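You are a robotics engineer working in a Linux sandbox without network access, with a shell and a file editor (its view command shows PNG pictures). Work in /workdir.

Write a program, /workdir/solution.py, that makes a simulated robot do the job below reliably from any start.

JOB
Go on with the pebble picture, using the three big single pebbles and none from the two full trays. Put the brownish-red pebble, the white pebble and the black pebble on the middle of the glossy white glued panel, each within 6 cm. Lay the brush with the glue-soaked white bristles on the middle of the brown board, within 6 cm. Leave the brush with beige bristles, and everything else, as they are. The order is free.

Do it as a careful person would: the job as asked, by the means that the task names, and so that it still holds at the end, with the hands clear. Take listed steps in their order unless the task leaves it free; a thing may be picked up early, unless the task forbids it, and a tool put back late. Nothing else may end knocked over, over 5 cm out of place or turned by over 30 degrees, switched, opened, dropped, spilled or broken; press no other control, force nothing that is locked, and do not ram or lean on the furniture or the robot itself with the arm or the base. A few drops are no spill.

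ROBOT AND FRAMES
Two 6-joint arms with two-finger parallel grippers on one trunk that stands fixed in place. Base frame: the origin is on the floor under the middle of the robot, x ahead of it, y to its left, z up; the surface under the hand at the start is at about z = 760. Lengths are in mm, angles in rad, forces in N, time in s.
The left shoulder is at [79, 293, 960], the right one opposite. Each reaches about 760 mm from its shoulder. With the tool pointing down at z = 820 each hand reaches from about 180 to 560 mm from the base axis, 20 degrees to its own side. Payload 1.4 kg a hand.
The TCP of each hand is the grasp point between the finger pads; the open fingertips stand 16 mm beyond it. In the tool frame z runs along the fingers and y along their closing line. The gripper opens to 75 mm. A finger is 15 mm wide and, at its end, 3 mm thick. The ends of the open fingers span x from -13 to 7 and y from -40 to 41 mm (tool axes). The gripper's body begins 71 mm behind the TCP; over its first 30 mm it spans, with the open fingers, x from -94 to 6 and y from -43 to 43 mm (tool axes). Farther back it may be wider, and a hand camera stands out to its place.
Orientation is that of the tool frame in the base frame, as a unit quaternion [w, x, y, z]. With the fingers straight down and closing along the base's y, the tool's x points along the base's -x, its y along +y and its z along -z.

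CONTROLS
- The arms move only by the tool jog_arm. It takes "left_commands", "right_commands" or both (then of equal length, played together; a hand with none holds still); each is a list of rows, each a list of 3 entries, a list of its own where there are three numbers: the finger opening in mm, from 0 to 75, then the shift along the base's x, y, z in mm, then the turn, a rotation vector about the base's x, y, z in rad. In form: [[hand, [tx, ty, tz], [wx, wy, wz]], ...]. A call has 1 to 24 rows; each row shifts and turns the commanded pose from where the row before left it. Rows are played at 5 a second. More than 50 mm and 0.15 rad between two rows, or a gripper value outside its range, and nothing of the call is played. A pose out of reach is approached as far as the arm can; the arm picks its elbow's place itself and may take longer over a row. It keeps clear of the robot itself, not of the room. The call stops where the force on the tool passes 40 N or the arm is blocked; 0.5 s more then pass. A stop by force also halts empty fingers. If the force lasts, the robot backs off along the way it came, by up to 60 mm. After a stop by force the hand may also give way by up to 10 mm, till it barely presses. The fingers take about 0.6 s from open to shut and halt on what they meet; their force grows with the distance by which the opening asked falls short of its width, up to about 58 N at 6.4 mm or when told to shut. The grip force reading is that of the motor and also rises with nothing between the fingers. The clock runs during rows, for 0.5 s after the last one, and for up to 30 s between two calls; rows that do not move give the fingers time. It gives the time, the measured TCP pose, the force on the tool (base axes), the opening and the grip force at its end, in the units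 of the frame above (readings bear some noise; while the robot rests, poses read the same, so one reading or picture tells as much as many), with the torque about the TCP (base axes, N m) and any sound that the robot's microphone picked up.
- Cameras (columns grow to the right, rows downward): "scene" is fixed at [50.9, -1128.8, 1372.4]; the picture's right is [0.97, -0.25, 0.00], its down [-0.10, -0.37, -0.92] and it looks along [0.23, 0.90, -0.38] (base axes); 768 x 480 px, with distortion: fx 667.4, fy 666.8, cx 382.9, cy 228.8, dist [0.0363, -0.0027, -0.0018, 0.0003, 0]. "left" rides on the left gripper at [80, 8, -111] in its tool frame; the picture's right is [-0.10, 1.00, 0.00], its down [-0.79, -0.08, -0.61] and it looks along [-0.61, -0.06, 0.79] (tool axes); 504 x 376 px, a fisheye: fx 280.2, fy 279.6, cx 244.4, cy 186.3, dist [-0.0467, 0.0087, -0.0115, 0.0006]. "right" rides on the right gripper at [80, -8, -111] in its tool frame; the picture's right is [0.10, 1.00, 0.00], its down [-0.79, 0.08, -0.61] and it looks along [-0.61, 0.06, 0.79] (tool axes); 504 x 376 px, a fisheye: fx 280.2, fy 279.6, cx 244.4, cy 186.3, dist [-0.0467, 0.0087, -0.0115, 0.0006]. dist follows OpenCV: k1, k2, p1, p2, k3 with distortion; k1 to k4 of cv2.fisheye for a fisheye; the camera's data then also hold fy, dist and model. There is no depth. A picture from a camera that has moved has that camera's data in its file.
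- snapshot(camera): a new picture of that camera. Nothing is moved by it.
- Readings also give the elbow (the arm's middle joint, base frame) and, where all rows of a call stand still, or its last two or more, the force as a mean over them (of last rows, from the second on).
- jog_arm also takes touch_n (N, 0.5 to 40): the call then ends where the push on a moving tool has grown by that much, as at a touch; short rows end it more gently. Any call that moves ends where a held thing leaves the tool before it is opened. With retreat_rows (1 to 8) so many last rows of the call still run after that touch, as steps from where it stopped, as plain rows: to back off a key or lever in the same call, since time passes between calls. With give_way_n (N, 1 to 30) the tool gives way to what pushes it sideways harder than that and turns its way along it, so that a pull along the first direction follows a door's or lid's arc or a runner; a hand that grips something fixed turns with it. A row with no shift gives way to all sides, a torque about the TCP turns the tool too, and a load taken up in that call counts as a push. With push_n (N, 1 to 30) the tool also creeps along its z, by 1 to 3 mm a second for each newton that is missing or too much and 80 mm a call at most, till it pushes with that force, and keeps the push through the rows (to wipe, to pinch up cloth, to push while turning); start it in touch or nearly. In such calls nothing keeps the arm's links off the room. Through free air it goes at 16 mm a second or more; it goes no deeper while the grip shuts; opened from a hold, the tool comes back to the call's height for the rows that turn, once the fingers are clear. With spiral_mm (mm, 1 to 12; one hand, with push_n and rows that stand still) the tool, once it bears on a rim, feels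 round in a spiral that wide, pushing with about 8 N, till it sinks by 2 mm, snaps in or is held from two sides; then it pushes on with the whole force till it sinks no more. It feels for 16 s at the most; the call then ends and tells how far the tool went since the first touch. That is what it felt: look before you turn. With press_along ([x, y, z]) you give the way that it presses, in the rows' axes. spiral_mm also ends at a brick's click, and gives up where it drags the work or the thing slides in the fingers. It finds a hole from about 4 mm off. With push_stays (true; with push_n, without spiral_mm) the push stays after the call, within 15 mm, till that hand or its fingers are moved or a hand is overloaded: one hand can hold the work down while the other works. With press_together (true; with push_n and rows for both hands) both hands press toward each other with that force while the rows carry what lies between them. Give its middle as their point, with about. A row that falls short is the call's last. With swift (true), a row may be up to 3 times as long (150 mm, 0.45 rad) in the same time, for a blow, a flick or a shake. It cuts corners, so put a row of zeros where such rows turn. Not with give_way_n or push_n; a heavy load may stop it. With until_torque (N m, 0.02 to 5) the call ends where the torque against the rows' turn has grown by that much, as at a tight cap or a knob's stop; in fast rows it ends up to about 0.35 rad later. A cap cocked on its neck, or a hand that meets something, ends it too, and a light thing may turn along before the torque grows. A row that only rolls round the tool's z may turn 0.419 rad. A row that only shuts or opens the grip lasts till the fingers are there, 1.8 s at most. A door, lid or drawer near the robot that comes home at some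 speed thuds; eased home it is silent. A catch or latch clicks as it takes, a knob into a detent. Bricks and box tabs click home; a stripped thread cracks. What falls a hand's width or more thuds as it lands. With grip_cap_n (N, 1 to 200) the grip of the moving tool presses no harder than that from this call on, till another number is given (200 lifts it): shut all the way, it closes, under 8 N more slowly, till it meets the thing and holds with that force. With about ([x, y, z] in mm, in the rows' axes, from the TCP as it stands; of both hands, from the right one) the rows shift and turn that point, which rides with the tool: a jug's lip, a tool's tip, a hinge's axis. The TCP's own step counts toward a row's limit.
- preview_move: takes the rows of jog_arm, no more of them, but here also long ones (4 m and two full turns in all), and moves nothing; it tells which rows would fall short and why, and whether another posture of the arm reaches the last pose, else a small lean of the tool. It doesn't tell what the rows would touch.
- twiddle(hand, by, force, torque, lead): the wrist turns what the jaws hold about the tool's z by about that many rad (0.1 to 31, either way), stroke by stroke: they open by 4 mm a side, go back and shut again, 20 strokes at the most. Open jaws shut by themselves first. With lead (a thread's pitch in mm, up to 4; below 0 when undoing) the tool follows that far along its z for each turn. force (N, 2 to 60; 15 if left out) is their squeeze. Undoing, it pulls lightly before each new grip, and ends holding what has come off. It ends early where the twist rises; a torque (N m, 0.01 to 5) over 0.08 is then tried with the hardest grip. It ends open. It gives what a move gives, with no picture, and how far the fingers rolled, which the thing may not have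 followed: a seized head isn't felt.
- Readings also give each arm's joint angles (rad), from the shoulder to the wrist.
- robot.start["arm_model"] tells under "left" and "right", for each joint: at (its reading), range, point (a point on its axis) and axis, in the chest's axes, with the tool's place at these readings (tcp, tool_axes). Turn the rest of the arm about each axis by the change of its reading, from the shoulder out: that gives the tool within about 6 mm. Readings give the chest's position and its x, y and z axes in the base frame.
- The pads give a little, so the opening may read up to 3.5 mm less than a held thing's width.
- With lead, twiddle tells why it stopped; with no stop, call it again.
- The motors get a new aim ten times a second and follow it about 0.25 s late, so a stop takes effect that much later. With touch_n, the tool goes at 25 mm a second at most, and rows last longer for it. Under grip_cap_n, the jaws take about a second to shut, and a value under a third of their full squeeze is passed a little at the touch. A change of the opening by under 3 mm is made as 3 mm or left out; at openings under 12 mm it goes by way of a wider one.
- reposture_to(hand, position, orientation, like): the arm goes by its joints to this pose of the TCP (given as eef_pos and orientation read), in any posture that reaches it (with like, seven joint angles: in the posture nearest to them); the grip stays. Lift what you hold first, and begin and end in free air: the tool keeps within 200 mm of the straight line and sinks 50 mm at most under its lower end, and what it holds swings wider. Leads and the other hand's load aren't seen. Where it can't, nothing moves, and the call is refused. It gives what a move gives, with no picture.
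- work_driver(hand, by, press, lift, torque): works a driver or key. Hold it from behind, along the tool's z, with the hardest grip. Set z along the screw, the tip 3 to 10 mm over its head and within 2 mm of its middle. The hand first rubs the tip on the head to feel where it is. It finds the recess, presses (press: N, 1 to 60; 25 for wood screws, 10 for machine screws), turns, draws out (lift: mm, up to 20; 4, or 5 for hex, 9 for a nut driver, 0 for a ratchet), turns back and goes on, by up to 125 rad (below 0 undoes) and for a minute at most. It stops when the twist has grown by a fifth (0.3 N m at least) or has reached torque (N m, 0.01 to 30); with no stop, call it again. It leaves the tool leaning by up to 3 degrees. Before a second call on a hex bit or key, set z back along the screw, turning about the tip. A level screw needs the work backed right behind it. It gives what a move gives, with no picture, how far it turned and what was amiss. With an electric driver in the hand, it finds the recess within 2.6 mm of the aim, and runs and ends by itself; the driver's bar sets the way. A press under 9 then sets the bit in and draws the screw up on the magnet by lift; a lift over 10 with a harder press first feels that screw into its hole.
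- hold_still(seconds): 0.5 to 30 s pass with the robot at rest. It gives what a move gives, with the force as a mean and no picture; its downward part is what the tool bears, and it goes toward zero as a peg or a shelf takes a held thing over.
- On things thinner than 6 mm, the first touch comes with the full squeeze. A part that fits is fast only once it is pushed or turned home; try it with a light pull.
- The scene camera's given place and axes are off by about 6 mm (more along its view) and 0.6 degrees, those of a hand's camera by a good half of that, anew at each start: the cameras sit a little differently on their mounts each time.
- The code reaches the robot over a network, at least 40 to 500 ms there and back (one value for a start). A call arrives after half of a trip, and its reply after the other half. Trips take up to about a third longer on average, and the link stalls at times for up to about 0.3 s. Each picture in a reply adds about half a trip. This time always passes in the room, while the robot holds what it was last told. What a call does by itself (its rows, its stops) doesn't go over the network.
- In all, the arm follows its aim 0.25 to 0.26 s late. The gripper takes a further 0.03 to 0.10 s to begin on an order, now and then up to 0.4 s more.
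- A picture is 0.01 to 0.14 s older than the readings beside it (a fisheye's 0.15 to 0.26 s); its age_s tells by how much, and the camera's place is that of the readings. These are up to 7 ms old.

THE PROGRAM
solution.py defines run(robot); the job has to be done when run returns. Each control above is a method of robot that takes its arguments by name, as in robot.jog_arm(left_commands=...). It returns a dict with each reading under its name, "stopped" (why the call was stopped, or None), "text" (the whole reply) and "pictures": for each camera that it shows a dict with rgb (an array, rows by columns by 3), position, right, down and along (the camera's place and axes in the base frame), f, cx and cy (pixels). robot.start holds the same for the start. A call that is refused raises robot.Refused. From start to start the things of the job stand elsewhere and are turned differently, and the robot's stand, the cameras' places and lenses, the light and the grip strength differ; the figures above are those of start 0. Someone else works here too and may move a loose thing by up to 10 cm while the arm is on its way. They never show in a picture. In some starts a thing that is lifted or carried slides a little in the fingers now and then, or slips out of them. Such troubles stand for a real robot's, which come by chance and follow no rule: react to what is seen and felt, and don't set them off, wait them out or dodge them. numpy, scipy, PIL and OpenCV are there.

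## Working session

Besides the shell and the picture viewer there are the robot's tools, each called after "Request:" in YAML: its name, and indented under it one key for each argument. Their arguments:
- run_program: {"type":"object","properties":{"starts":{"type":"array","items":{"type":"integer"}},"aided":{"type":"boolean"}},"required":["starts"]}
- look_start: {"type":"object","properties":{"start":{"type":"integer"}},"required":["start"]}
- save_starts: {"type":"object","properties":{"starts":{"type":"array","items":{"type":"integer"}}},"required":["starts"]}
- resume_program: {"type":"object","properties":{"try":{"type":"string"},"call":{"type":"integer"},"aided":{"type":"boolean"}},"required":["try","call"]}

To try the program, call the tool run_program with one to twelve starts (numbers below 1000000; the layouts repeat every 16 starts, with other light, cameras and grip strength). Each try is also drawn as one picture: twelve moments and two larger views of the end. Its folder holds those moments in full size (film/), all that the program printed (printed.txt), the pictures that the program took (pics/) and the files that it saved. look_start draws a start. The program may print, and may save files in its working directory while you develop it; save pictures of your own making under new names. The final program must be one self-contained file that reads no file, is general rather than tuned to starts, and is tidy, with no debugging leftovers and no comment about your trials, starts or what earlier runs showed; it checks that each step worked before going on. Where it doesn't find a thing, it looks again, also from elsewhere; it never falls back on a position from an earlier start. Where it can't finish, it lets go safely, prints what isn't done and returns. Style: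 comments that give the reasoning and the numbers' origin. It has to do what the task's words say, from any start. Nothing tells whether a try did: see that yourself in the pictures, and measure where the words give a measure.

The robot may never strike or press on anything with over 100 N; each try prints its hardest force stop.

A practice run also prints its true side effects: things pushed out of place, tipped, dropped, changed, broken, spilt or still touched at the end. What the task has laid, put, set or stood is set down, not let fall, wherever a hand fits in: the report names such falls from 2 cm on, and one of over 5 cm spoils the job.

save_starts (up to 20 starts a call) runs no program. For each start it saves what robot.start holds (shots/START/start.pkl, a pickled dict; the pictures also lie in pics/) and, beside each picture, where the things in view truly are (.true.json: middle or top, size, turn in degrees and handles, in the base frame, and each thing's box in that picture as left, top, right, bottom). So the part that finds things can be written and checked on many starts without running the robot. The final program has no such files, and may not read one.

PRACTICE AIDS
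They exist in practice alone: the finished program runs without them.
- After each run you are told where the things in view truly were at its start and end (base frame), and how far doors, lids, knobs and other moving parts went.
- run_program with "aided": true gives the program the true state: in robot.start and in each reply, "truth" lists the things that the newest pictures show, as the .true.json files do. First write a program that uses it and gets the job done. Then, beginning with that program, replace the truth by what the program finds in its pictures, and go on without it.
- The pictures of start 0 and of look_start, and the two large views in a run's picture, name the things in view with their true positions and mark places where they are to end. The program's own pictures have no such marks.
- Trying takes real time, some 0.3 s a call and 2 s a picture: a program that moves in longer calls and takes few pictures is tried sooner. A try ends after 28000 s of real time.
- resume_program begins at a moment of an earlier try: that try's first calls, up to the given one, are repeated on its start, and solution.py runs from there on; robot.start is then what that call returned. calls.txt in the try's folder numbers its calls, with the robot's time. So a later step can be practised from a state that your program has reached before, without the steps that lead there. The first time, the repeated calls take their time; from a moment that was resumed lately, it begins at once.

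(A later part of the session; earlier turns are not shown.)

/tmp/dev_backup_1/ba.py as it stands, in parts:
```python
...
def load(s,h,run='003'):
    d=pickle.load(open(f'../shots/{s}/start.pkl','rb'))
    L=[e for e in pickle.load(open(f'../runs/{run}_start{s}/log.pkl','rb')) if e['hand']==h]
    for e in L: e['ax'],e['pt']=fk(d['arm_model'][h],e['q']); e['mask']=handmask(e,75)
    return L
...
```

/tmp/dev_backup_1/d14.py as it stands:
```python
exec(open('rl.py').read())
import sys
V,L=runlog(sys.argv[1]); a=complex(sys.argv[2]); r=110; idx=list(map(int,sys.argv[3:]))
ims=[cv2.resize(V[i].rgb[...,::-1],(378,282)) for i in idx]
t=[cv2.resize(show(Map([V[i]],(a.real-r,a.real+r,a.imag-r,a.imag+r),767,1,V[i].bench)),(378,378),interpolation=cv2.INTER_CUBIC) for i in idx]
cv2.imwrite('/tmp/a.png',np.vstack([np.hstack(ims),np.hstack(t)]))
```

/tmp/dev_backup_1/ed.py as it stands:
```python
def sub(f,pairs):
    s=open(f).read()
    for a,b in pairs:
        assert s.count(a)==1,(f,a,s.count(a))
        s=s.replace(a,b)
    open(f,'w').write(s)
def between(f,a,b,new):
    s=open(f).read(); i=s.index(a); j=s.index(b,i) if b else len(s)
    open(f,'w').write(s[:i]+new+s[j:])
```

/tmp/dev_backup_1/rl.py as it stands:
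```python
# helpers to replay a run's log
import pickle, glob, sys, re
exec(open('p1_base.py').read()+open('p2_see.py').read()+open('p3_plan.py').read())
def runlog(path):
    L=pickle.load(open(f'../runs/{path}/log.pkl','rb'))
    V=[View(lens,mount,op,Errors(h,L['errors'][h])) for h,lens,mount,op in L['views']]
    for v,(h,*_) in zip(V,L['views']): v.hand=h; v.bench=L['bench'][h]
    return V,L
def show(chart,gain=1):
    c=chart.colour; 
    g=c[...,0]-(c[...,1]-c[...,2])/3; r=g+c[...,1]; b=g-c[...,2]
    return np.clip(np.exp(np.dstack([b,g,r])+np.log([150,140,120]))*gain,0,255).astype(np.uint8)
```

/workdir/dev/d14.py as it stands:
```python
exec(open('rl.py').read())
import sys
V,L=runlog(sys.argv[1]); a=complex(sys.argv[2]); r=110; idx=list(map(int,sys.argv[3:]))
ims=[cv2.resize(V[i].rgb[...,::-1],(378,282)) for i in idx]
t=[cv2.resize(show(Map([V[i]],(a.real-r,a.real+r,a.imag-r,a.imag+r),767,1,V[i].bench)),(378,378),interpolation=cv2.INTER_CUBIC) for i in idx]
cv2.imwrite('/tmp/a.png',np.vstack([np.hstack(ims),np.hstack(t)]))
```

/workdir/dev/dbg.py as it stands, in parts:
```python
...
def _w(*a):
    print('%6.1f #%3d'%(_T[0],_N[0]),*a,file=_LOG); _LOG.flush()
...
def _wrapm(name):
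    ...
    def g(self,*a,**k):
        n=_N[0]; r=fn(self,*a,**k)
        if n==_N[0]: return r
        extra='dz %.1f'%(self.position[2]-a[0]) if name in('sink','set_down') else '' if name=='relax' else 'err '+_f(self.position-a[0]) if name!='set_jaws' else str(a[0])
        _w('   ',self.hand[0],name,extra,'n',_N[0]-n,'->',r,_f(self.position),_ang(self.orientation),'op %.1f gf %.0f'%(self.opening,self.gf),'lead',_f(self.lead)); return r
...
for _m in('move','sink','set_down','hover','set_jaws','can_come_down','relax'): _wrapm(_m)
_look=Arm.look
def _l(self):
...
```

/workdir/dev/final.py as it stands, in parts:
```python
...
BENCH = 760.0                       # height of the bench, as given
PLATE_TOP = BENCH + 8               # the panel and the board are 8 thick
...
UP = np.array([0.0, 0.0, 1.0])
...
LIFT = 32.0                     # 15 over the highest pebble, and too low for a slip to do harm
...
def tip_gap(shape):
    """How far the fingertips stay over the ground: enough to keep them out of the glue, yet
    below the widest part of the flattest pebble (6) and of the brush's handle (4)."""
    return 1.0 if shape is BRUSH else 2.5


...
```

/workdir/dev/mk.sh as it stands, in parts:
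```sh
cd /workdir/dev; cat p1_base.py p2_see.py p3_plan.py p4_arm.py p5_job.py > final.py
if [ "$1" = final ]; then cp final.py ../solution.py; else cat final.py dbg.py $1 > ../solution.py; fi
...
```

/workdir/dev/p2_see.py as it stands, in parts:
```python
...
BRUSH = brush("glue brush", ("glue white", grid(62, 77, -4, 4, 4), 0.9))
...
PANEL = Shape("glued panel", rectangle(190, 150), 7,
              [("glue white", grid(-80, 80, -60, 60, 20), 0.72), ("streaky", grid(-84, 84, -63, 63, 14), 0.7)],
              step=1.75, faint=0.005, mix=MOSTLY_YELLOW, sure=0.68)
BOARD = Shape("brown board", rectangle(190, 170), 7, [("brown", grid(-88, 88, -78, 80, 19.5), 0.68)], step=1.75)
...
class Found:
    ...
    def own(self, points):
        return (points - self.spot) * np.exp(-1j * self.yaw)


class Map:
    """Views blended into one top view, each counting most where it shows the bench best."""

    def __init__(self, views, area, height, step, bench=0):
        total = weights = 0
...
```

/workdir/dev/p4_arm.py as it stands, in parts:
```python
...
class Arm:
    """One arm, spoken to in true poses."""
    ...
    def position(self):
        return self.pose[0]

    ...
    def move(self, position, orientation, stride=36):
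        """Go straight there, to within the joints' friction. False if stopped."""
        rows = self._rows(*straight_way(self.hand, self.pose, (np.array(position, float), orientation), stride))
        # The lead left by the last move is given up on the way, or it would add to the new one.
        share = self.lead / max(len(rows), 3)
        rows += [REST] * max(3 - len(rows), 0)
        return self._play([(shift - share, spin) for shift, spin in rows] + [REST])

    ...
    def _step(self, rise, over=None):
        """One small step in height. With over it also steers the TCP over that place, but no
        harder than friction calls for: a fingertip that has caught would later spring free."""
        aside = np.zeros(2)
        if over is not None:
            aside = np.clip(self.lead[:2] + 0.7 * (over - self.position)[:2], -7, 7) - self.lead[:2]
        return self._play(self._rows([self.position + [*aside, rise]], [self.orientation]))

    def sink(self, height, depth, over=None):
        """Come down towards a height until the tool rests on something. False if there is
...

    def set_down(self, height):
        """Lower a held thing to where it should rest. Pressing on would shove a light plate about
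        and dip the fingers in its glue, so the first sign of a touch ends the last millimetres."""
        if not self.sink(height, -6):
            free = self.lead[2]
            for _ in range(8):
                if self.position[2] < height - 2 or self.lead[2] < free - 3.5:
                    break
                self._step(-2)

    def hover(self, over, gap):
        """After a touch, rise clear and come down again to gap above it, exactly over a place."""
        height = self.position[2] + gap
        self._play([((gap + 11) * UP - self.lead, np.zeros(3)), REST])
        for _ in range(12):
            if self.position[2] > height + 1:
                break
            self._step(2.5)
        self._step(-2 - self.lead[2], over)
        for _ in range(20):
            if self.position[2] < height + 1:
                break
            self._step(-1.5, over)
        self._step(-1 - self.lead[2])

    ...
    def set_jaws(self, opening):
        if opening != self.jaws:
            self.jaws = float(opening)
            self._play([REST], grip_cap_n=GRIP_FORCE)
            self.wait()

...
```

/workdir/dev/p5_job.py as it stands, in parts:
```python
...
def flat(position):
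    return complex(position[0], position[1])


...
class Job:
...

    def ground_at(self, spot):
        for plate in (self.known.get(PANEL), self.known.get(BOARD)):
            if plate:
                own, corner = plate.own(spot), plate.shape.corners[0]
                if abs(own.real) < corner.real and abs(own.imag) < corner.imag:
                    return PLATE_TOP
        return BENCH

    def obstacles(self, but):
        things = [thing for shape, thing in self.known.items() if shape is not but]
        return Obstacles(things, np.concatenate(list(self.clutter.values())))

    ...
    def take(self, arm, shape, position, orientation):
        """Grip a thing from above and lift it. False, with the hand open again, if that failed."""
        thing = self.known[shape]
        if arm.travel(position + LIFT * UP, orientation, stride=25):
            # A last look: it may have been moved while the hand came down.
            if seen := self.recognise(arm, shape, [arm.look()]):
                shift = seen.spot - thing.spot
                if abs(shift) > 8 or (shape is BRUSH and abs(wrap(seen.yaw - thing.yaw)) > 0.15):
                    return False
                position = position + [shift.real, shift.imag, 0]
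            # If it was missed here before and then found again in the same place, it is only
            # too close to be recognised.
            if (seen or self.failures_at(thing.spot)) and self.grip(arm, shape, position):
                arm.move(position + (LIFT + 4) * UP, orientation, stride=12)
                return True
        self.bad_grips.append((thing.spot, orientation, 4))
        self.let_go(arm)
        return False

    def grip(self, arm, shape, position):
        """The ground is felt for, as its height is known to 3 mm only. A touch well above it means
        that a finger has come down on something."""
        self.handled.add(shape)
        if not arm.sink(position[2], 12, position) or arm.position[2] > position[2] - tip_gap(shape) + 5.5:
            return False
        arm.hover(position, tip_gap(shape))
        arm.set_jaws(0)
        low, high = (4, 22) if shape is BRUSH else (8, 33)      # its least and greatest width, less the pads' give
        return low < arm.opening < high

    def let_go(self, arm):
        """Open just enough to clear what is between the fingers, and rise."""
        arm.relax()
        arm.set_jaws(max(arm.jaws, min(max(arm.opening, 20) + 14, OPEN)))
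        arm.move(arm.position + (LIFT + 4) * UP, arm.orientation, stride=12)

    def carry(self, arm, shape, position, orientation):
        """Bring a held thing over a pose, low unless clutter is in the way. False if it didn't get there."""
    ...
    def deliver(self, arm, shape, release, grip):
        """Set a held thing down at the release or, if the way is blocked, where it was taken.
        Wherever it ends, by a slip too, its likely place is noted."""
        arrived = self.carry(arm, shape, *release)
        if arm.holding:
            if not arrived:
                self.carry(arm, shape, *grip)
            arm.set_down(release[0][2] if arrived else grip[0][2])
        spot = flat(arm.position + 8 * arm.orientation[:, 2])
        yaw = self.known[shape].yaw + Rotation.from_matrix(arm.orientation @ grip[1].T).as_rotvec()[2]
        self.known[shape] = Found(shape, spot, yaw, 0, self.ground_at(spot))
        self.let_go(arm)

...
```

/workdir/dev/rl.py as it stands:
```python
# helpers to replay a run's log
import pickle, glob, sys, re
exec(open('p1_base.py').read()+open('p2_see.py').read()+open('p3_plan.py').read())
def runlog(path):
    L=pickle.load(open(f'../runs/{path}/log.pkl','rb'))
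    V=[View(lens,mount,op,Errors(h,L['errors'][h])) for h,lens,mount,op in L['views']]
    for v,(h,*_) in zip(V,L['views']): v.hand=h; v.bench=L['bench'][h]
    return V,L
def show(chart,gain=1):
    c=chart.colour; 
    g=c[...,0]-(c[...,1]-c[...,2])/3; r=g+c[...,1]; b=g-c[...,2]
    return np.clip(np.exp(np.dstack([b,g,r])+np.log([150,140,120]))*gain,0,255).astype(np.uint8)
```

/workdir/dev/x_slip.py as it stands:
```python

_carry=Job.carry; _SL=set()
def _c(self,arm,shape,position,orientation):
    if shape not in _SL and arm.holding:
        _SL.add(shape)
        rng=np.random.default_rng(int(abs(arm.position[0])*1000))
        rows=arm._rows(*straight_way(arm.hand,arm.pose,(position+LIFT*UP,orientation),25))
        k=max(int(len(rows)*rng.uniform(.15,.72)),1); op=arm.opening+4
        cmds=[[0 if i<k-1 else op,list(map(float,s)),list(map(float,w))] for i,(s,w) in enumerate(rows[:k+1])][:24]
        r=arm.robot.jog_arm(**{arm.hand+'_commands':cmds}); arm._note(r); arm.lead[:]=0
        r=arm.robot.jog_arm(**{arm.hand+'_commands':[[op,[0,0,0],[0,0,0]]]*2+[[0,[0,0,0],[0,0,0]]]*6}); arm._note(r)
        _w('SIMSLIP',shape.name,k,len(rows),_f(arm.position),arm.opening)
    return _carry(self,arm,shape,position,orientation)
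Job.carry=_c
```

```bash
cd /workdir && python - <<'E'
import pickle,cv2,numpy as np
ims=pickle.load(open('runs/015_start140/ims.pkl','rb'))
c=[cv2.resize(np.ascontiguousarray(ims[i][40:240,110:400]),None,fx=1.3,fy=1.3) for i in (1,2,3,4,6,7,8,9,10)]
cv2.imwrite('/tmp/a.png',np.vstack([np.hstack(c[i:i+3]) for i in (0,3,6)]))
E
```

```text
(no output)
```

View /tmp/a.png

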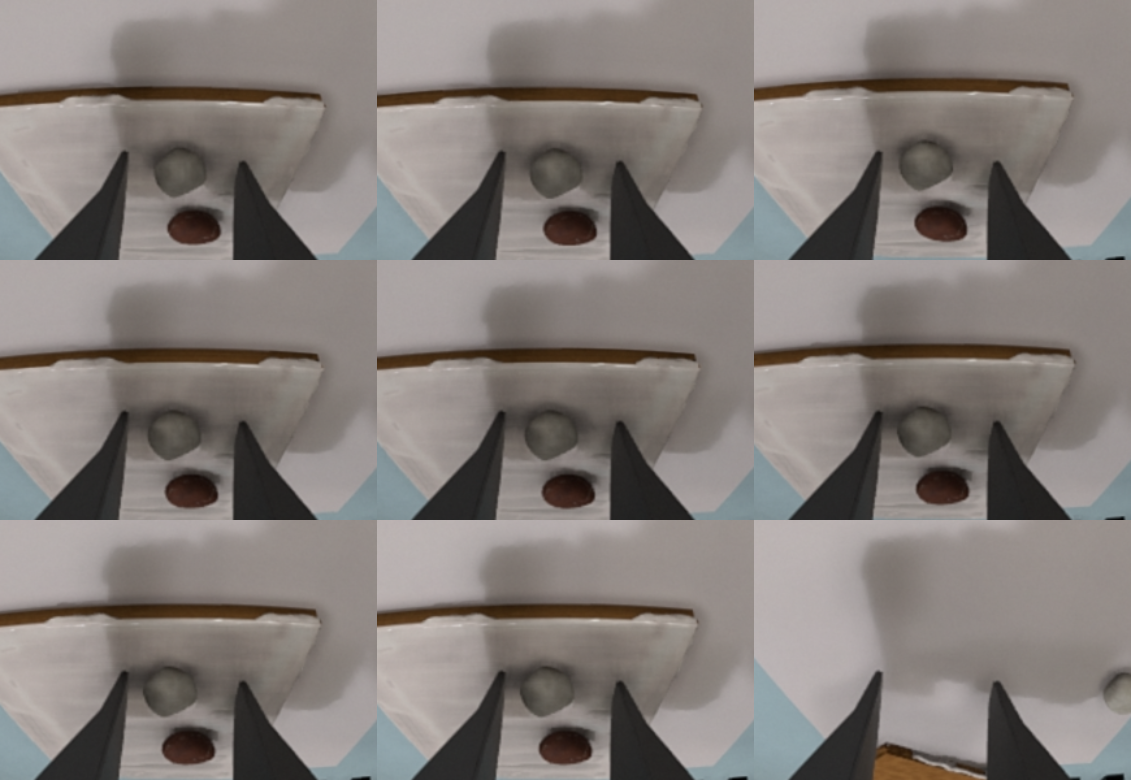

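```bash
cd /workdir/dev && cat > /tmp/e4.py <<'E'
import sys; sys.path.insert(0,'.')
from ed import *
between('p4_arm.py','    def set_down(self','    def hover(','''    def ease_down(self, height, over=None):
        """Come down to a height, or to the first sign of a touch (about 1.5 N) in the last 8 mm.
        The light plates are not to be leant on: a few newtons can shove or flip them."""
        if not self.sink(height, -8, over):
            free = self.lead[2]
            for _ in range(10):
                if self.position[2] < height + 1 or self.lead[2] < free - 3.5:
                    break
                self._step(-2, over)

''')
sub('p2_see.py',[('''        return (points - self.spot) * np.exp(-1j * self.yaw)
''','''        return (points - self.spot) * np.exp(-1j * self.yaw)

    def covers(self, spot, margin=0):
        """Whether a spot lies within the thing's bounding rectangle, widened by margin."""
        own, corners = self.own(spot), self.shape.corners
        return abs(own.real) < corners.real.max() + margin and abs(own.imag) < corners.imag.max() + margin
''')])
between('p5_job.py','    def ground_at(','    def obstacles(','''    def ground_at(self, spot):
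        on_plate = any(self.known[plate].covers(spot) for plate in (PANEL, BOARD) if plate in self.known)
        return PLATE_TOP if on_plate else BENCH

''')
between('p5_job.py','    def grip(self','    def let_go(','''    def grip(self, arm, shape, position):
        """The ground is felt for, as its height is known to 3 mm only; but where a finger could
        meet the glued panel, the pictures' height has to do. A touch well above the ground means
        that a finger has come down on something."""
        self.handled.add(shape)
        if self.known[PANEL].covers(flat(position), 35) if PANEL in self.known else False:
            arm.ease_down(position[2], position)
            if arm.position[2] > position[2] + 5:
                return False
        elif arm.sink(position[2], 12, position) and arm.position[2] < position[2] - tip_gap(shape) + 5.5:
            arm.hover(position, tip_gap(shape))
        else:
            return False
        arm.set_jaws(0)
        low, high = (4, 22) if shape is BRUSH else (8, 33)      # least and greatest width, less the pads' give
        return low < arm.opening < high

'''.replace("if self.known[PANEL].covers(flat(position), 35) if PANEL in self.known else False:","if PANEL in self.known and self.known[PANEL].covers(flat(position), 35):"))
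sub('p5_job.py',[('arm.set_down(','arm.ease_down('),
('''                arm.move(position + (LIFT + 4) * UP, orientation, stride=12)
                return True
''','''                arm.move(position + (LIFT + 4) * UP, orientation, stride=12)
                if arm.holding:
                    return True
''')])
s=open('dbg.py').read().replace("'set_down'","'ease_down'")
s=s.replace("_look=Arm.look","""_TR=[]; _st=Arm._step
def _s2(self,rise,over=None):
    r=_st(self,rise,over); _TR.append((self.position[2],self.lead[2],self.force[2])); return r
Arm._step=_s2
_ed=Arm.ease_down
def _e2(self,height,over=None):
    _TR.clear(); r=_ed(self,height,over); _w('    TRACE',' '.join('%.1f/%.1f'%(z-height,l) for z,l,f in _TR[-11:])); return r
Arm.ease_down=_e2
_look=Arm.look""")
open('dbg.py','w').write(s)
E
python /tmp/e4.py
# drop pebbles late, so that they land on or at the panel; no brush slip
sed -e 's/rng.uniform(.15,.72)/rng.uniform(.55,.68)/' -e 's/if shape not in _SL and arm.holding/if shape not in _SL and shape is not BRUSH and arm.holding/' x_slip.py > x_slip2.py; bash mk.sh x_slip2.py
```

```text
1273 final.py
```

Request:
run_program:
  starts: [140,143,147,149,151,152]

```text
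start 140: the program ran to its end; ended at 570 s after 367 calls; force stops 0; side effects: none; picture: runs/016_start140/film.png
truly, at the start (base frame, mm): large veined round pebble middle [295.0, -35.0, 768.0], turned 72.0 degrees; glued panel top [588.0, -95.0, 768.0], turned 85.0 degrees; large chipped pebble middle [355.0, 6.0, 767.0], turned -36.0 degrees; large veined round pebble middle [244.0, -197.0, 766.0], turned -168.0 degrees; glue brush middle [209.0, 229.0, 764.0], turned -83.0 degrees; brown board top [475.0, 168.0, 768.0], turned 7.0 degrees; painted board middle [476.0, 163.0, 764.0], turned 7.0 degrees; veined round pebble middle [391.0, -340.0, 767.0], turned 66.0 degrees; chipped pebble middle [406.0, -340.0, 768.0], turned 111.0 degrees; large angular pebble middle [429.0, -341.0, 771.0], turned -136.0 degrees; long pebble middle [452.0, -330.0, 767.0], turned 14.0 degrees; round pebble middle [400.0, -356.0, 769.0], turned -29.0 degrees; angular pebble middle [447.0, -350.0, 768.0], turned 112.0 degrees; veined angular pebble middle [418.0, -364.0, 767.0], turned 40.0 degrees; speckled chipped pebble middle [463.0, -343.0, 768.0], turned 171.0 degrees; speckled round pebble middle [399.0, -373.0, 767.0], turned -142.0 degrees
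truly, at the end (base frame, mm): large veined round pebble middle [582.0, -65.0, 776.0], turned -143.0 degrees; glued panel top [588.0, -95.0, 768.0], turned 85.0 degrees; large chipped pebble middle [611.0, -111.0, 776.0], turned 50.0 degrees; large veined round pebble middle [554.0, -108.0, 774.0], turned -161.0 degrees; glue brush middle [476.0, 178.0, 772.0], turned -94.0 degrees; brown board top [475.0, 168.0, 768.0], turned 7.0 degrees; round pebble middle [395.0, -424.0, 770.0], turned 125.0 degrees; speckled round pebble middle [400.0, -405.0, 767.0], turned 147.0 degrees; small veined round pebble middle [399.0, -387.0, 767.0], turned -80.0 degrees; speckled round pebble middle [399.0, -373.0, 767.0], turned -142.0 degrees; speckled round pebble middle [397.0, -446.0, 768.0], turned -159.0 degrees; round pebble middle [400.0, -356.0, 769.0], turned -29.0 degrees; speckled round pebble middle [415.0, -394.0, 770.0], turned -163.0 degrees; paint brush middle [385.0, 449.0, 764.0], turned 88.0 degrees; round pebble middle [415.0, -415.0, 768.0], turned -149.0 degrees; long pebble middle [413.0, -433.0, 767.0], turned -131.0 degrees
s:l s:r carryfail:brown m:brown m:brown carryfail:white m:white m:white carryfail:black m:black m:black m:glue  t=569

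start 143: the program ran to its end; ended at 446 s after 342 calls; force stops 0; side effects: large veined round pebble was let fall 3 cm into its place; picture: runs/016_start143/film.png
truly, at the start (base frame, mm): large veined round pebble middle [395.0, -220.0, 768.0], turned 115.0 degrees; glued panel top [548.0, -125.0, 768.0], turned -13.0 degrees; large chipped pebble middle [375.0, 25.0, 767.0], turned 126.0 degrees; large veined round pebble middle [414.0, -284.0, 766.0], turned 53.0 degrees; glue brush middle [334.0, 189.0, 764.0], turned 40.0 degrees; brown board top [543.0, 112.0, 768.0], turned 73.0 degrees; glued panel middle [545.0, -124.0, 764.0], turned -13.0 degrees; small long pebble middle [450.0, -378.0, 766.0], turned -166.0 degrees; veined round pebble middle [441.0, -390.0, 767.0], turned 66.0 degrees; small veined angular pebble middle [465.0, -380.0, 767.0], turned 22.0 degrees; chipped pebble middle [456.0, -390.0, 768.0], turned 111.0 degrees; large angular pebble middle [479.0, -391.0, 771.0], turned -136.0 degrees; round pebble middle [450.0, -406.0, 769.0], turned -29.0 degrees; long pebble middle [502.0, -380.0, 767.0], turned 14.0 degrees; long pebble middle [518.0, -379.0, 766.0], turned -156.0 degrees; paper sheet middle [600.0, -100.0, 760.0], its own corners [[452.0, 5.0, 760.0], [451.0, -205.0, 760.0], [748.0, -205.0, 761.0], [749.0, 5.0, 760.0]], 100% lying open
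truly, at the end (base frame, mm): large veined round pebble middle [561.0, -158.0, 777.0], turned 107.0 degrees; glued panel top [547.0, -124.0, 768.0], turned -14.0 degrees; large chipped pebble middle [556.0, -95.0, 776.0], turned 36.0 degrees; large veined round pebble middle [518.0, -135.0, 774.0], turned 6.0 degrees; glue brush middle [546.0, 108.0, 772.0], turned 68.0 degrees; brown board top [543.0, 112.0, 768.0], turned 73.0 degrees; paint brush middle [435.0, 399.0, 764.0], turned 88.0 degrees; veined round pebble middle [441.0, -390.0, 767.0], turned 66.0 degrees; round pebble middle [450.0, -406.0, 769.0], turned -29.0 degrees; speckled round pebble middle [449.0, -423.0, 767.0], turned -142.0 degrees; small long pebble middle [450.0, -378.0, 766.0], turned -166.0 degrees; chipped pebble middle [456.0, -390.0, 768.0], turned 111.0 degrees; speckled round pebble middle [450.0, -455.0, 767.0], turned 147.0 degrees; round pebble middle [445.0, -474.0, 770.0], turned 125.0 degrees; small veined angular pebble middle [465.0, -380.0, 767.0], turned 22.0 degrees; speckled round pebble middle [465.0, -444.0, 770.0], turned -163.0 degrees
s:l s:r carryfail:brown m:brown carryfail:white m:white STOP:stopped in row 4 (right hand): the held thing left the tool; the comma takefail:white peb m:white m:white carryfail:black m:black m:black m:glue  t=445

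start 147: the program ran to its end; ended at 813 s after 573 calls; force stops 0; side effects: none; picture: runs/016_start147/film.png
truly, at the start (base frame, mm): large veined round pebble middle [313.0, -28.0, 768.0], turned -154.0 degrees; glued panel top [495.0, -122.0, 768.0], turned -36.0 degrees; large chipped pebble middle [356.0, 56.0, 767.0], turned -1.0 degrees; large veined round pebble middle [226.0, -119.0, 766.0], turned 99.0 degrees; glue brush middle [291.0, 308.0, 764.0], turned 93.0 degrees; brown board top [493.0, 148.0, 768.0], turned 96.0 degrees; glued panel middle [493.0, -120.0, 764.0], turned -36.0 degrees; painted board middle [498.0, 148.0, 764.0], turned 96.0 degrees; paper sheet middle [550.0, -50.0, 760.0], its own corners [[402.0, 55.0, 760.0], [401.0, -155.0, 760.0], [698.0, -155.0, 761.0], [699.0, 55.0, 760.0]], 100% lying open; small long pebble middle [400.0, -328.0, 766.0], turned -166.0 degrees; small veined angular pebble middle [415.0, -330.0, 767.0], turned 22.0 degrees; chipped pebble middle [406.0, -340.0, 768.0], turned 111.0 degrees; large angular pebble middle [429.0, -341.0, 771.0], turned -136.0 degrees; round pebble middle [400.0, -356.0, 769.0], turned -29.0 degrees; long pebble middle [452.0, -330.0, 767.0], turned 14.0 degrees; veined angular pebble middle [418.0, -364.0, 767.0], turned 40.0 degrees
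truly, at the end (base frame, mm): large veined round pebble middle [521.0, -95.0, 777.0], turned -142.0 degrees; glued panel top [498.0, -125.0, 768.0], turned -33.0 degrees; large chipped pebble middle [521.0, -143.0, 779.0], turned -58.0 degrees; large veined round pebble middle [478.0, -133.0, 774.0], turned 18.0 degrees; glue brush middle [498.0, 153.0, 772.0], turned -124.0 degrees; brown board top [493.0, 148.0, 768.0], turned 96.0 degrees; round pebble middle [395.0, -424.0, 770.0], turned 125.0 degrees; small veined round pebble middle [399.0, -387.0, 767.0], turned -80.0 degrees; speckled round pebble middle [400.0, -405.0, 767.0], turned 147.0 degrees; paint brush middle [385.0, 449.0, 764.0], turned 88.0 degrees; speckled round pebble middle [399.0, -373.0, 767.0], turned -142.0 degrees; round pebble middle [400.0, -356.0, 769.0], turned -29.0 degrees; speckled round pebble middle [397.0, -446.0, 768.0], turned -159.0 degrees; veined round pebble middle [391.0, -340.0, 767.0], turned 66.0 degrees; speckled round pebble middle [415.0, -394.0, 770.0], turned -163.0 degrees; speckled long pebble middle [412.0, -379.0, 766.0], turned 34.0 degrees
s:l s:r carryfail:brown m:brown unseen:glued pan m:brown s:l m:brown carryfail:white m:white m:white takefail:black peb m:black STOP:stopped in row 1 (right hand): the held thing left the tool; the comma takefail:black peb m:black carryfail:black m:black m:black m:glue  m:white t=813

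start 149: the program ran to its end; ended at 593 s after 402 calls; force stops 0; side effects: large veined round pebble was let fall 2 cm into its place; picture: runs/016_start149/film.png
truly, at the start (base frame, mm): large veined round pebble middle [356.0, 7.0, 768.0], turned 126.0 degrees; glued panel top [555.0, -51.0, 768.0], turned 162.0 degrees; large chipped pebble middle [256.0, 72.0, 767.0], turned -47.0 degrees; large veined round pebble middle [391.0, -227.0, 766.0], turned 177.0 degrees; glue brush middle [278.0, 209.0, 764.0], turned 5.0 degrees; brown board top [537.0, 237.0, 768.0], turned 168.0 degrees; painted board middle [538.0, 242.0, 764.0], turned 168.0 degrees; small long pebble middle [450.0, -278.0, 766.0], turned -166.0 degrees; veined round pebble middle [441.0, -290.0, 767.0], turned 66.0 degrees; chipped pebble middle [456.0, -290.0, 768.0], turned 111.0 degrees; small veined angular pebble middle [465.0, -280.0, 767.0], turned 22.0 degrees; round pebble middle [450.0, -306.0, 769.0], turned -29.0 degrees; small veined round pebble middle [440.0, -314.0, 766.0], turned -67.0 degrees; large angular pebble middle [479.0, -291.0, 771.0], turned -136.0 degrees; speckled round pebble middle [450.0, -323.0, 767.0], turned -142.0 degrees; paint brush middle [435.0, 499.0, 764.0], turned 88.0 degrees
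truly, at the end (base frame, mm): large veined round pebble middle [585.0, -43.0, 777.0], turned 29.0 degrees; glued panel top [556.0, -50.0, 768.0], turned 164.0 degrees; large chipped pebble middle [528.0, -63.0, 776.0], turned 51.0 degrees; large veined round pebble middle [555.0, -20.0, 774.0], turned 12.0 degrees; glue brush middle [538.0, 224.0, 772.0], turned 82.0 degrees; brown board top [537.0, 237.0, 768.0], turned 168.0 degrees; small veined angular pebble middle [439.0, -411.0, 767.0], turned 70.0 degrees; round pebble middle [445.0, -374.0, 770.0], turned 125.0 degrees; large long pebble middle [442.0, -431.0, 768.0], turned 97.0 degrees; speckled round pebble middle [447.0, -396.0, 768.0], turned -159.0 degrees; small chipped pebble middle [440.0, -345.0, 766.0], turned -116.0 degrees; speckled round pebble middle [450.0, -355.0, 767.0], turned 147.0 degrees; large long pebble middle [445.0, -458.0, 768.0], turned -49.0 degrees; large angular pebble middle [457.0, -417.0, 770.0], turned 99.0 degrees; small veined round pebble middle [449.0, -337.0, 767.0], turned -80.0 degrees; small veined long pebble middle [444.0, -471.0, 766.0], turned -17.0 degrees
s:l s:r carryfail:brown m:brown m:brown carryfail:white m:white m:white carryfail:black m:black STOP:stopped in row 3 (right hand): the held thing left the tool; the comma takefail:black peb m:black m:black m:glue  t=592

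start 151: the program ran to its end; ended at 743 s after 492 calls; force stops 0; side effects: none; picture: runs/016_start151/film.png
truly, at the start (base frame, mm): large veined round pebble middle [295.0, 3.0, 768.0], turned 138.0 degrees; glued panel top [562.0, -23.0, 768.0], turned -79.0 degrees; large chipped pebble middle [249.0, 117.0, 767.0], turned -59.0 degrees; large veined round pebble middle [273.0, -54.0, 766.0], turned 81.0 degrees; glue brush middle [323.0, 278.0, 764.0], turned -130.0 degrees; brown board top [547.0, 213.0, 768.0], turned -92.0 degrees; painted board middle [542.0, 213.0, 764.0], turned -92.0 degrees; small long pebble middle [400.0, -278.0, 766.0], turned -166.0 degrees; veined round pebble middle [391.0, -290.0, 767.0], turned 66.0 degrees; paint brush middle [385.0, 499.0, 764.0], turned 88.0 degrees; small veined angular pebble middle [415.0, -280.0, 767.0], turned 22.0 degrees; chipped pebble middle [406.0, -290.0, 768.0], turned 111.0 degrees; round pebble middle [400.0, -306.0, 769.0], turned -29.0 degrees; paper sheet middle [550.0, 0.0, 760.0], its own corners [[402.0, 105.0, 760.0], [401.0, -105.0, 761.0], [698.0, -105.0, 761.0], [699.0, 105.0, 760.0]], 100% lying open; large angular pebble middle [429.0, -291.0, 771.0], turned -136.0 degrees; small veined round pebble middle [390.0, -314.0, 766.0], turned -67.0 degrees
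truly, at the end (base frame, mm): large veined round pebble middle [581.0, -13.0, 776.0], turned -13.0 degrees; glued panel top [558.0, -25.0, 768.0], turned -76.0 degrees; large chipped pebble middle [548.0, -33.0, 776.0], turned -143.0 degrees; large veined round pebble middle [555.0, 11.0, 774.0], turned 139.0 degrees; glue brush middle [553.0, 218.0, 772.0], turned 170.0 degrees; brown board top [547.0, 213.0, 768.0], turned -92.0 degrees; round pebble middle [395.0, -374.0, 770.0], turned 125.0 degrees; speckled round pebble middle [397.0, -396.0, 768.0], turned -159.0 degrees; large long pebble middle [392.0, -431.0, 768.0], turned 97.0 degrees; large angular pebble middle [407.0, -417.0, 770.0], turned 99.0 degrees; speckled round pebble middle [400.0, -355.0, 767.0], turned 147.0 degrees; large long pebble middle [395.0, -458.0, 768.0], turned -49.0 degrees; long pebble middle [413.0, -383.0, 767.0], turned -131.0 degrees; round pebble middle [418.0, -397.0, 768.0], turned -108.0 degrees; round pebble middle [406.0, -449.0, 767.0], turned -37.0 degrees; round pebble middle [415.0, -365.0, 768.0], turned -149.0 degrees
s:l s:r carryfail:brown unseen:brownish- m:brown s:l takefail:brownish- m:brown takefail:brownish- m:brown m:brown carryfail:white m:white m:white carryfail:black m:black m:black m:glue  m:white m:black t=742

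start 152: the program ran to its end; ended at 981 s after 699 calls; force stops 0; side effects: none; picture: runs/016_start152/film.png
truly, at the start (base frame, mm): large veined round pebble middle [236.0, -129.0, 768.0], turned 102.0 degrees; glued panel top [569.0, -93.0, 768.0], turned 172.0 degrees; large chipped pebble middle [254.0, 51.0, 767.0], turned 132.0 degrees; large veined round pebble middle [262.0, -289.0, 766.0], turned 149.0 degrees; glue brush middle [327.0, 173.0, 764.0], turned -90.0 degrees; brown board top [523.0, 161.0, 768.0], turned 96.0 degrees; small long pebble middle [400.0, -328.0, 766.0], turned -166.0 degrees; small veined angular pebble middle [415.0, -330.0, 767.0], turned 22.0 degrees; veined round pebble middle [391.0, -340.0, 767.0], turned 66.0 degrees; chipped pebble middle [406.0, -340.0, 768.0], turned 111.0 degrees; large angular pebble middle [429.0, -341.0, 771.0], turned -136.0 degrees; long pebble middle [452.0, -330.0, 767.0], turned 14.0 degrees; round pebble middle [400.0, -356.0, 769.0], turned -29.0 degrees; glued panel middle [572.0, -94.0, 764.0], turned 172.0 degrees; paper sheet middle [550.0, -50.0, 760.0], its own corners [[402.0, 55.0, 760.0], [401.0, -155.0, 761.0], [698.0, -155.0, 761.0], [699.0, 55.0, 760.0]], 100% lying open; angular pebble middle [447.0, -350.0, 768.0], turned 112.0 degrees
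truly, at the end (base frame, mm): large veined round pebble middle [577.0, -66.0, 777.0], turned -174.0 degrees; glued panel top [571.0, -94.0, 768.0], turned 172.0 degrees; large chipped pebble middle [593.0, -108.0, 776.0], turned 33.0 degrees; large veined round pebble middle [545.0, -104.0, 774.0], turned -161.0 degrees; glue brush middle [412.0, 215.0, 764.0], turned -89.0 degrees; brown board top [524.0, 160.0, 768.0], turned 96.0 degrees; round pebble middle [395.0, -424.0, 770.0], turned 125.0 degrees; small veined round pebble middle [399.0, -387.0, 767.0], turned -80.0 degrees; speckled round pebble middle [400.0, -405.0, 767.0], turned 147.0 degrees; speckled round pebble middle [399.0, -373.0, 767.0], turned -142.0 degrees; round pebble middle [400.0, -356.0, 769.0], turned -29.0 degrees; speckled round pebble middle [397.0, -446.0, 768.0], turned -159.0 degrees; veined round pebble middle [391.0, -340.0, 767.0], turned 66.0 degrees; speckled round pebble middle [415.0, -394.0, 770.0], turned -163.0 degrees; paint brush middle [385.0, 449.0, 764.0], turned 88.0 degrees; round pebble middle [415.0, -415.0, 768.0], turned -149.0 degrees
Not done: the glue brush was not seen on the middle of the brown board.
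s:l s:r carryfail:brown m:brown m:brown carryfail:white m:white m:white carryfail:black m:black m:black takefail:glue brus m:glue  m:glue  takefail:glue brus m:glue  takefail:glue brus m:glue  takefail:glue brus m:glue  takefail:glue brus m:glue  takefail:glue brus m:glue  takefail:glue brus m:glue  takefail:glue brus m:glue  takefail:glue brus m:glue  takefail:glue brus m:glue  takefail:glue brus m:glue  takefail:glue brus m:glue  takefail:glue brus m:glue  takefail:glue brus m:glue  t=981
```

```bash
cd /workdir/dev && awk '/MOVE glue brush/{f=1} f' ../runs/016_start152/log.txt | grep -v "move err\|look \|relax\|INSPECT\|set_jaws [1-9]\|brown board" | cut -c1-170 | head -48; grep -h TRACE ../runs/016*/log.txt | cut -c17-200 | head -40
```

```text
 416.6 #300 MOVE glue brush
 429.6 #306   find glue brush [40] 760.0 (326+171j) => 326.0 172.7 yaw 268  score 0.86
 433.2 #309     l can_come_down err [-1.1 30.4 125.8] n 1 -> True [324.8 199.7 903.6] (-90 0 -1) op 37.1 gf 0 lead [1.4 -1.2 0.5]
 433.2 #309 TAKE  glue brush  
 435.5 #311   find glue brush [41] 760.0 (326+173j) => 402.9 212.4 yaw 271  score 0.38
 442.2 #315 TAKE FAILED
 442.2 #315 MOVE glue brush
 458.8 #323   find glue brush [43] 760.0 (326+173j) => 403.3 216.2 yaw 271  score 0.87
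 458.8 #323 MOVE glue brush
 464.9 #327   find glue brush [45] 760.0 (403+216j) => 404.3 215.1 yaw 270  score 0.86
 468.4 #330     l can_come_down err [-6.4 34.4 123.7] n 1 -> True [398.0 246.2 901.5] (-79 0 -1) op 37.1 gf 0 lead [0.5 -2.7 2.5]
 468.4 #330 TAKE  glue brush  
 470.7 #332   find glue brush [46] 760.0 (404+215j) => 403.6 214.5 yaw 270  score 0.64
 479.9 #342     l sink dz 5.9 n 10 -> True [404.0 211.0 783.7] (-89 8 1) op 37.1 gf 0 lead [-3.7 -1.7 -12.9]
 486.5 #346 TAKE FAILED
 486.5 #346 MOVE glue brush
 493.8 #352   find glue brush [48] 760.0 (404+214j) => 403.8 214.7 yaw 270  score 0.88
 498.4 #355     l can_come_down err [-4.6 35.3 124.7] n 1 -> True [399.3 243.4 902.3] (-79 0 -1) op 37.1 gf 0 lead [-0.4 -1.6 1.7]
 498.4 #355 TAKE  glue brush  
 500.7 #357   find glue brush [49] 760.0 (404+215j) => 405.3 214.8 yaw 272 EDGE score 0.54
 509.1 #366     l sink dz 6.4 n 9 -> True [404.1 207.9 784.0] (-89 -7 1) op 37.1 gf 0 lead [-2.3 0.4 -10.8]
 515.4 #370 TAKE FAILED
 515.4 #370 MOVE glue brush
 528.5 #377   find glue brush [51] 760.0 (404+215j) => 404.0 211.1 yaw 271  score 0.85
 532.7 #380     l can_come_down err [-10.1 -15.6 125.2] n 1 -> True [394.0 190.5 902.2] (70 0 0) op 37.1 gf 0 lead [0.3 -1.9 1.9]
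 532.7 #380 TAKE  glue brush  
 535.0 #382   find glue brush [52] 760.0 (404+211j) => 403.8 213.8 yaw 271 (403 260 0.60)  score 0.77
 544.3 #392     l sink dz 6.2 n 10 -> True [403.9 208.9 783.2] (91 0 -1) op 36.7 gf 0 lead [-1.6 0.5 -14.0]
 550.5 #396 TAKE FAILED
 564.6 #403   find glued panel [54] 760.0 (565-93j) => 563.2 -93.8 yaw 82 (587 -71 0.60)  score 0.79
 568.1 #405   find brownish-red pebble [55] 768.0 (571-65j) => 573.1 -67.4 yaw 10 EDGE score 0.94
 569.9 #407   find white pebble [56] 768.0 (590-111j) => 588.9 -109.9 yaw 3 EDGE score 0.85
 571.8 #409   find black pebble [57] 768.0 (542-104j) => 542.7 -102.9 yaw 17  score 0.94
 571.8 #409 MOVE glue brush
 586.5 #415   find glue brush [59] 760.0 (404+214j) => 404.0 212.7 yaw 271  score 0.86
 591.2 #418     l can_come_down err [-10.0 -15.7 124.1] n 1 -> True [394.1 188.4 902.4] (70 0 1) op 37.1 gf 0 lead [0.2 -0.7 1.6]
 591.2 #418 TAKE  glue brush  
 594.0 #420   find glue brush [60] 760.0 (404+213j) => 402.9 210.8 yaw 271 (404 262 0.71)  score 0.84
 603.4 #430     l sink dz 6.0 n 10 -> True [403.5 202.0 784.3] (91 16 -1) op 36.7 gf 0 lead [-3.3 0.3 -13.6]
 609.6 #434 TAKE FAILED
 609.6 #434 MOVE glue brush
 619.2 #440   find glue brush [62] 760.0 (403+211j) => 403.9 212.7 yaw 272 (454 317 0.67)  score 0.85
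 623.0 #443     l can_come_down err [-10.7 -25.3 125.1] n 1 -> True [393.2 185.7 902.9] (69 0 1) op 37.8 gf 0 lead [0.2 -1.0 1.0]
 623.0 #443 TAKE  glue brush  
 625.8 #445   find glue brush [63] 760.0 (404+213j) => 403.7 213.3 yaw 271  score 0.61
 634.3 #454     l sink dz 7.1 n 9 -> True [405.7 209.7 784.9] (92 -17 -2) op 37.8 gf 0 lead [-5.8 0.1 -11.7]
 640.5 #458 TAKE FAILED
 640.5 #458 MOVE glue brush
TRACE 19.5/7.6 18.1/4.0 18.1/-1.0 12.9/-0.7 9.3/-1.4 4.3/0.5 3.5/-0.7 2.7/-1.9 -0.7/-0.5
TRACE 32.8/-5.7 28.0/-6.0 23.3/-6.3 18.5/-6.5 12.9/-5.9 8.3/-5.6 5.4/-5.5 4.0/-6.1 2.6/-6.7 -0.7/-5.3
TRACE 31.5/-4.4 28.0/-5.9 22.6/-5.5 18.2/-6.1 12.5/-5.4 7.9/-5.0 7.7/-6.8 4.8/-5.9 3.8/-6.9 0.9/-6.0
TRACE 30.9/-3.7 24.8/-2.7 20.2/-3.1 15.4/-3.3 10.8/-3.7 6.8/-3.3 5.1/-3.5 2.5/-2.9 0.3/-2.7
TRACE 29.5/-2.5 26.9/-4.9 21.7/-4.7 17.5/-5.5 13.2/-6.2 7.7/-5.1 5.9/-5.3 4.1/-5.4 2.2/-5.6 0.1/-5.4
TRACE 38.7/-11.7 36.4/-14.6 30.5/-13.7 25.7/-13.9 21.7/-14.9 16.1/-14.3 9.3/-12.4 5.0/-11.1 2.6/-10.7 -0.1/-9.9
TRACE 25.9/1.3 25.9/-4.0 22.7/-5.9 17.1/-5.2 13.3/-6.5 8.6/-6.2 5.9/-6.4 3.8/-6.3 1.7/-6.2 -0.0/-6.5
TRACE 27.8/-0.9 27.9/-6.3 21.5/-4.9 17.6/-6.0 13.3/-6.7 9.2/-7.1 6.1/-7.1 4.2/-7.1 2.0/-6.9 -0.4/-6.5
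TRACE 28.4/-1.5 26.2/-4.6 21.3/-4.6 16.5/-4.8 11.5/-4.8 7.8/-5.0 5.6/-4.8 2.9/-4.1 1.6/-4.8 -1.1/-4.0
TRACE 29.6/-2.6 27.1/-5.2 22.7/-5.8 19.3/-7.4 13.3/-6.4 8.2/-5.7 6.1/-6.4 5.5/-7.8 3.3/-7.6 1.3/-7.6 -1.3/-7.0
TRACE 30.5/-3.6 25.1/-3.2 20.3/-3.4 16.0/-4.1 11.1/-4.2 7.6/-4.4 5.2/-4.1 3.5/-4.4 1.1/-4.0 -0.9/-3.9
TRACE 20.7/6.3 17.9/4.1 17.2/-0.3 14.9/-3.0 11.6/-4.7 7.2/-4.2 5.1/-4.1 3.3/-4.2 1.3/-4.2 -0.4/-4.5
TRACE 36.9/-10.0 33.5/-11.6 28.3/-11.4 26.2/-14.4 19.9/-13.1 15.4/-13.6 10.3/-13.4 6.3/-12.8 4.4/-13.0 3.4/-14.0 0.6/-13.2
TRACE 33.1/-6.1 28.4/-6.4 24.7/-7.8 19.5/-7.6 14.6/-7.6 9.5/-7.4 5.5/-6.5 4.6/-7.6 1.3/-6.4 0.1/-7.2
TRACE 34.7/-7.7 29.6/-7.5 24.6/-7.5 19.0/-6.9 14.7/-7.6 8.2/-6.0 6.9/-7.5 5.3/-7.9 3.7/-8.3 0.9/-7.5
TRACE 35.1/-8.2 29.2/-7.3 25.1/-8.2 18.2/-6.3 11.7/-4.7 11.1/-8.1 7.7/-8.4 6.9/-9.6 4.3/-9.0 2.3/-9.0 -0.5/-8.2
TRACE 33.8/-6.9 28.6/-6.6 24.1/-7.1 19.6/-7.7 13.9/-7.0 9.9/-7.6 6.1/-7.1 3.8/-6.8 1.8/-6.8 0.0/-7.0
TRACE 20.7/6.6 18.8/3.4 19.2/-2.2 18.1/-6.2
TRACE 21.7/5.2 19.4/2.4 17.6/-1.0 16.4/-5.0 10.6/-4.1 8.6/-5.7 4.6/-4.6 2.3/-4.3 0.4/-4.3
TRACE 30.1/-3.5 22.7/-0.9 20.4/-3.8 14.5/-2.8 10.1/-3.3 5.8/-2.3 4.6/-3.2 1.7/-2.2 -0.3/-2.1
TRACE 31.6/-4.4 25.8/-3.6 23.9/-6.9 19.4/-7.4 13.0/-6.0 9.4/-6.8 8.0/-8.6 5.3/-7.8 4.1/-8.6 2.1/-8.8 -1.6/-6.9
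TRACE 25.3/1.7 23.2/-1.4 22.1/-5.5 21.3/-9.9 15.7/-9.2 12.1/-10.6 7.3/-9.8 5.7/-10.2 3.4/-10.0 1.2/-9.8 -1.9/-8.5
TRACE 33.1/-6.3 28.0/-6.3 23.1/-6.3 17.5/-5.7 13.4/-6.7 8.1/-5.8 5.1/-5.5 4.1/-6.5 2.7/-7.1 0.1/-6.5
TRACE 31.2/-4.1 28.2/-6.0 22.7/-5.5 17.9/-5.7 16.2/-9.0 9.9/-7.7 6.4/-7.5 5.5/-8.6 3.6/-8.7 2.8/-9.9 2.7/-11.8
TRACE 35.8/-13.5 31.8/-14.5 25.7/-13.4 20.9/-13.6 16.7/-14.4 11.3/-14.0 7.4/-13.9 5.8/-14.3 3.8/-14.2 2.0/-14.4 -0.1/-14.4
TRACE 28.9/-1.7 24.3/-2.1 21.1/-4.0 16.2/-4.0 11.7/-4.5 7.8/-4.5 6.1/-4.8 4.0/-4.7 1.7/-4.4 0.4/-5.1
TRACE 29.5/-2.3 25.2/-3.0 21.9/-4.6 16.5/-4.3 10.6/-3.3 7.8/-4.1 6.3/-4.6 3.1/-3.4 1.9/-4.2 -0.0/-4.3
TRACE 31.1/-4.1 27.5/-5.6 21.3/-4.4 16.9/-5.0 12.4/-5.5 7.2/-4.4 5.2/-4.4 3.8/-5.0 1.7/-4.9 -0.8/-4.4
TRACE 30.7/-4.0 26.8/-5.1 21.1/-4.4 16.7/-5.0 9.8/-3.1 8.4/-4.9 6.0/-5.4 1.1/-2.4 -0.0/-3.3
TRACE 26.7/0.0 24.8/-3.1 21.1/-4.5 15.9/-4.3 10.7/-4.1 7.4/-4.4 5.9/-4.9 3.6/-4.5 1.3/-4.3 -0.3/-4.7
TRACE 29.4/-2.7 26.1/-4.6 20.5/-3.9 15.3/-3.7 11.2/-4.6 7.3/-4.5 4.6/-3.7 3.4/-4.6 1.3/-4.4 -0.2/-4.9
```

```bash
cd /workdir/dev && export OMP_NUM_THREADS=1 && python d14.py 016_start152 415+213j 45 46 52; grep "find brown board" ../runs/016_start152/log.txt | cut -c1-120 | head -8
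```

```text
  30.0 # 15   find brown board [0, 1, 2, 3, 4, 5, 6] 760.0 None => 522.0 159.8 yaw 5  score 0.93
  82.5 # 30   find brown board [7, 8, 9, 10, 11, 12, 13] 760.0 None => 520.2 154.9 yaw 5  score 0.95
 426.3 #304   find brown board [39] 760.0 (520+155j) => 520.4 159.1 yaw 5  score 0.94
 451.0 #320   find brown board [42] 760.0 (520+159j) => 521.6 158.0 yaw 5  score 0.95
 461.9 #325   find brown board [44] 760.0 (522+158j) => 520.0 163.4 yaw 5  score 0.93
 490.8 #350   find brown board [47] 760.0 (520+163j) => 520.7 162.9 yaw 5  score 0.91
 520.4 #374   find brown board [50] 760.0 (521+163j) => 522.0 162.5 yaw 5  score 0.91
 556.2 #400   find brown board [53] 760.0 (522+162j) => 520.9 156.1 yaw 4  score 0.96
```

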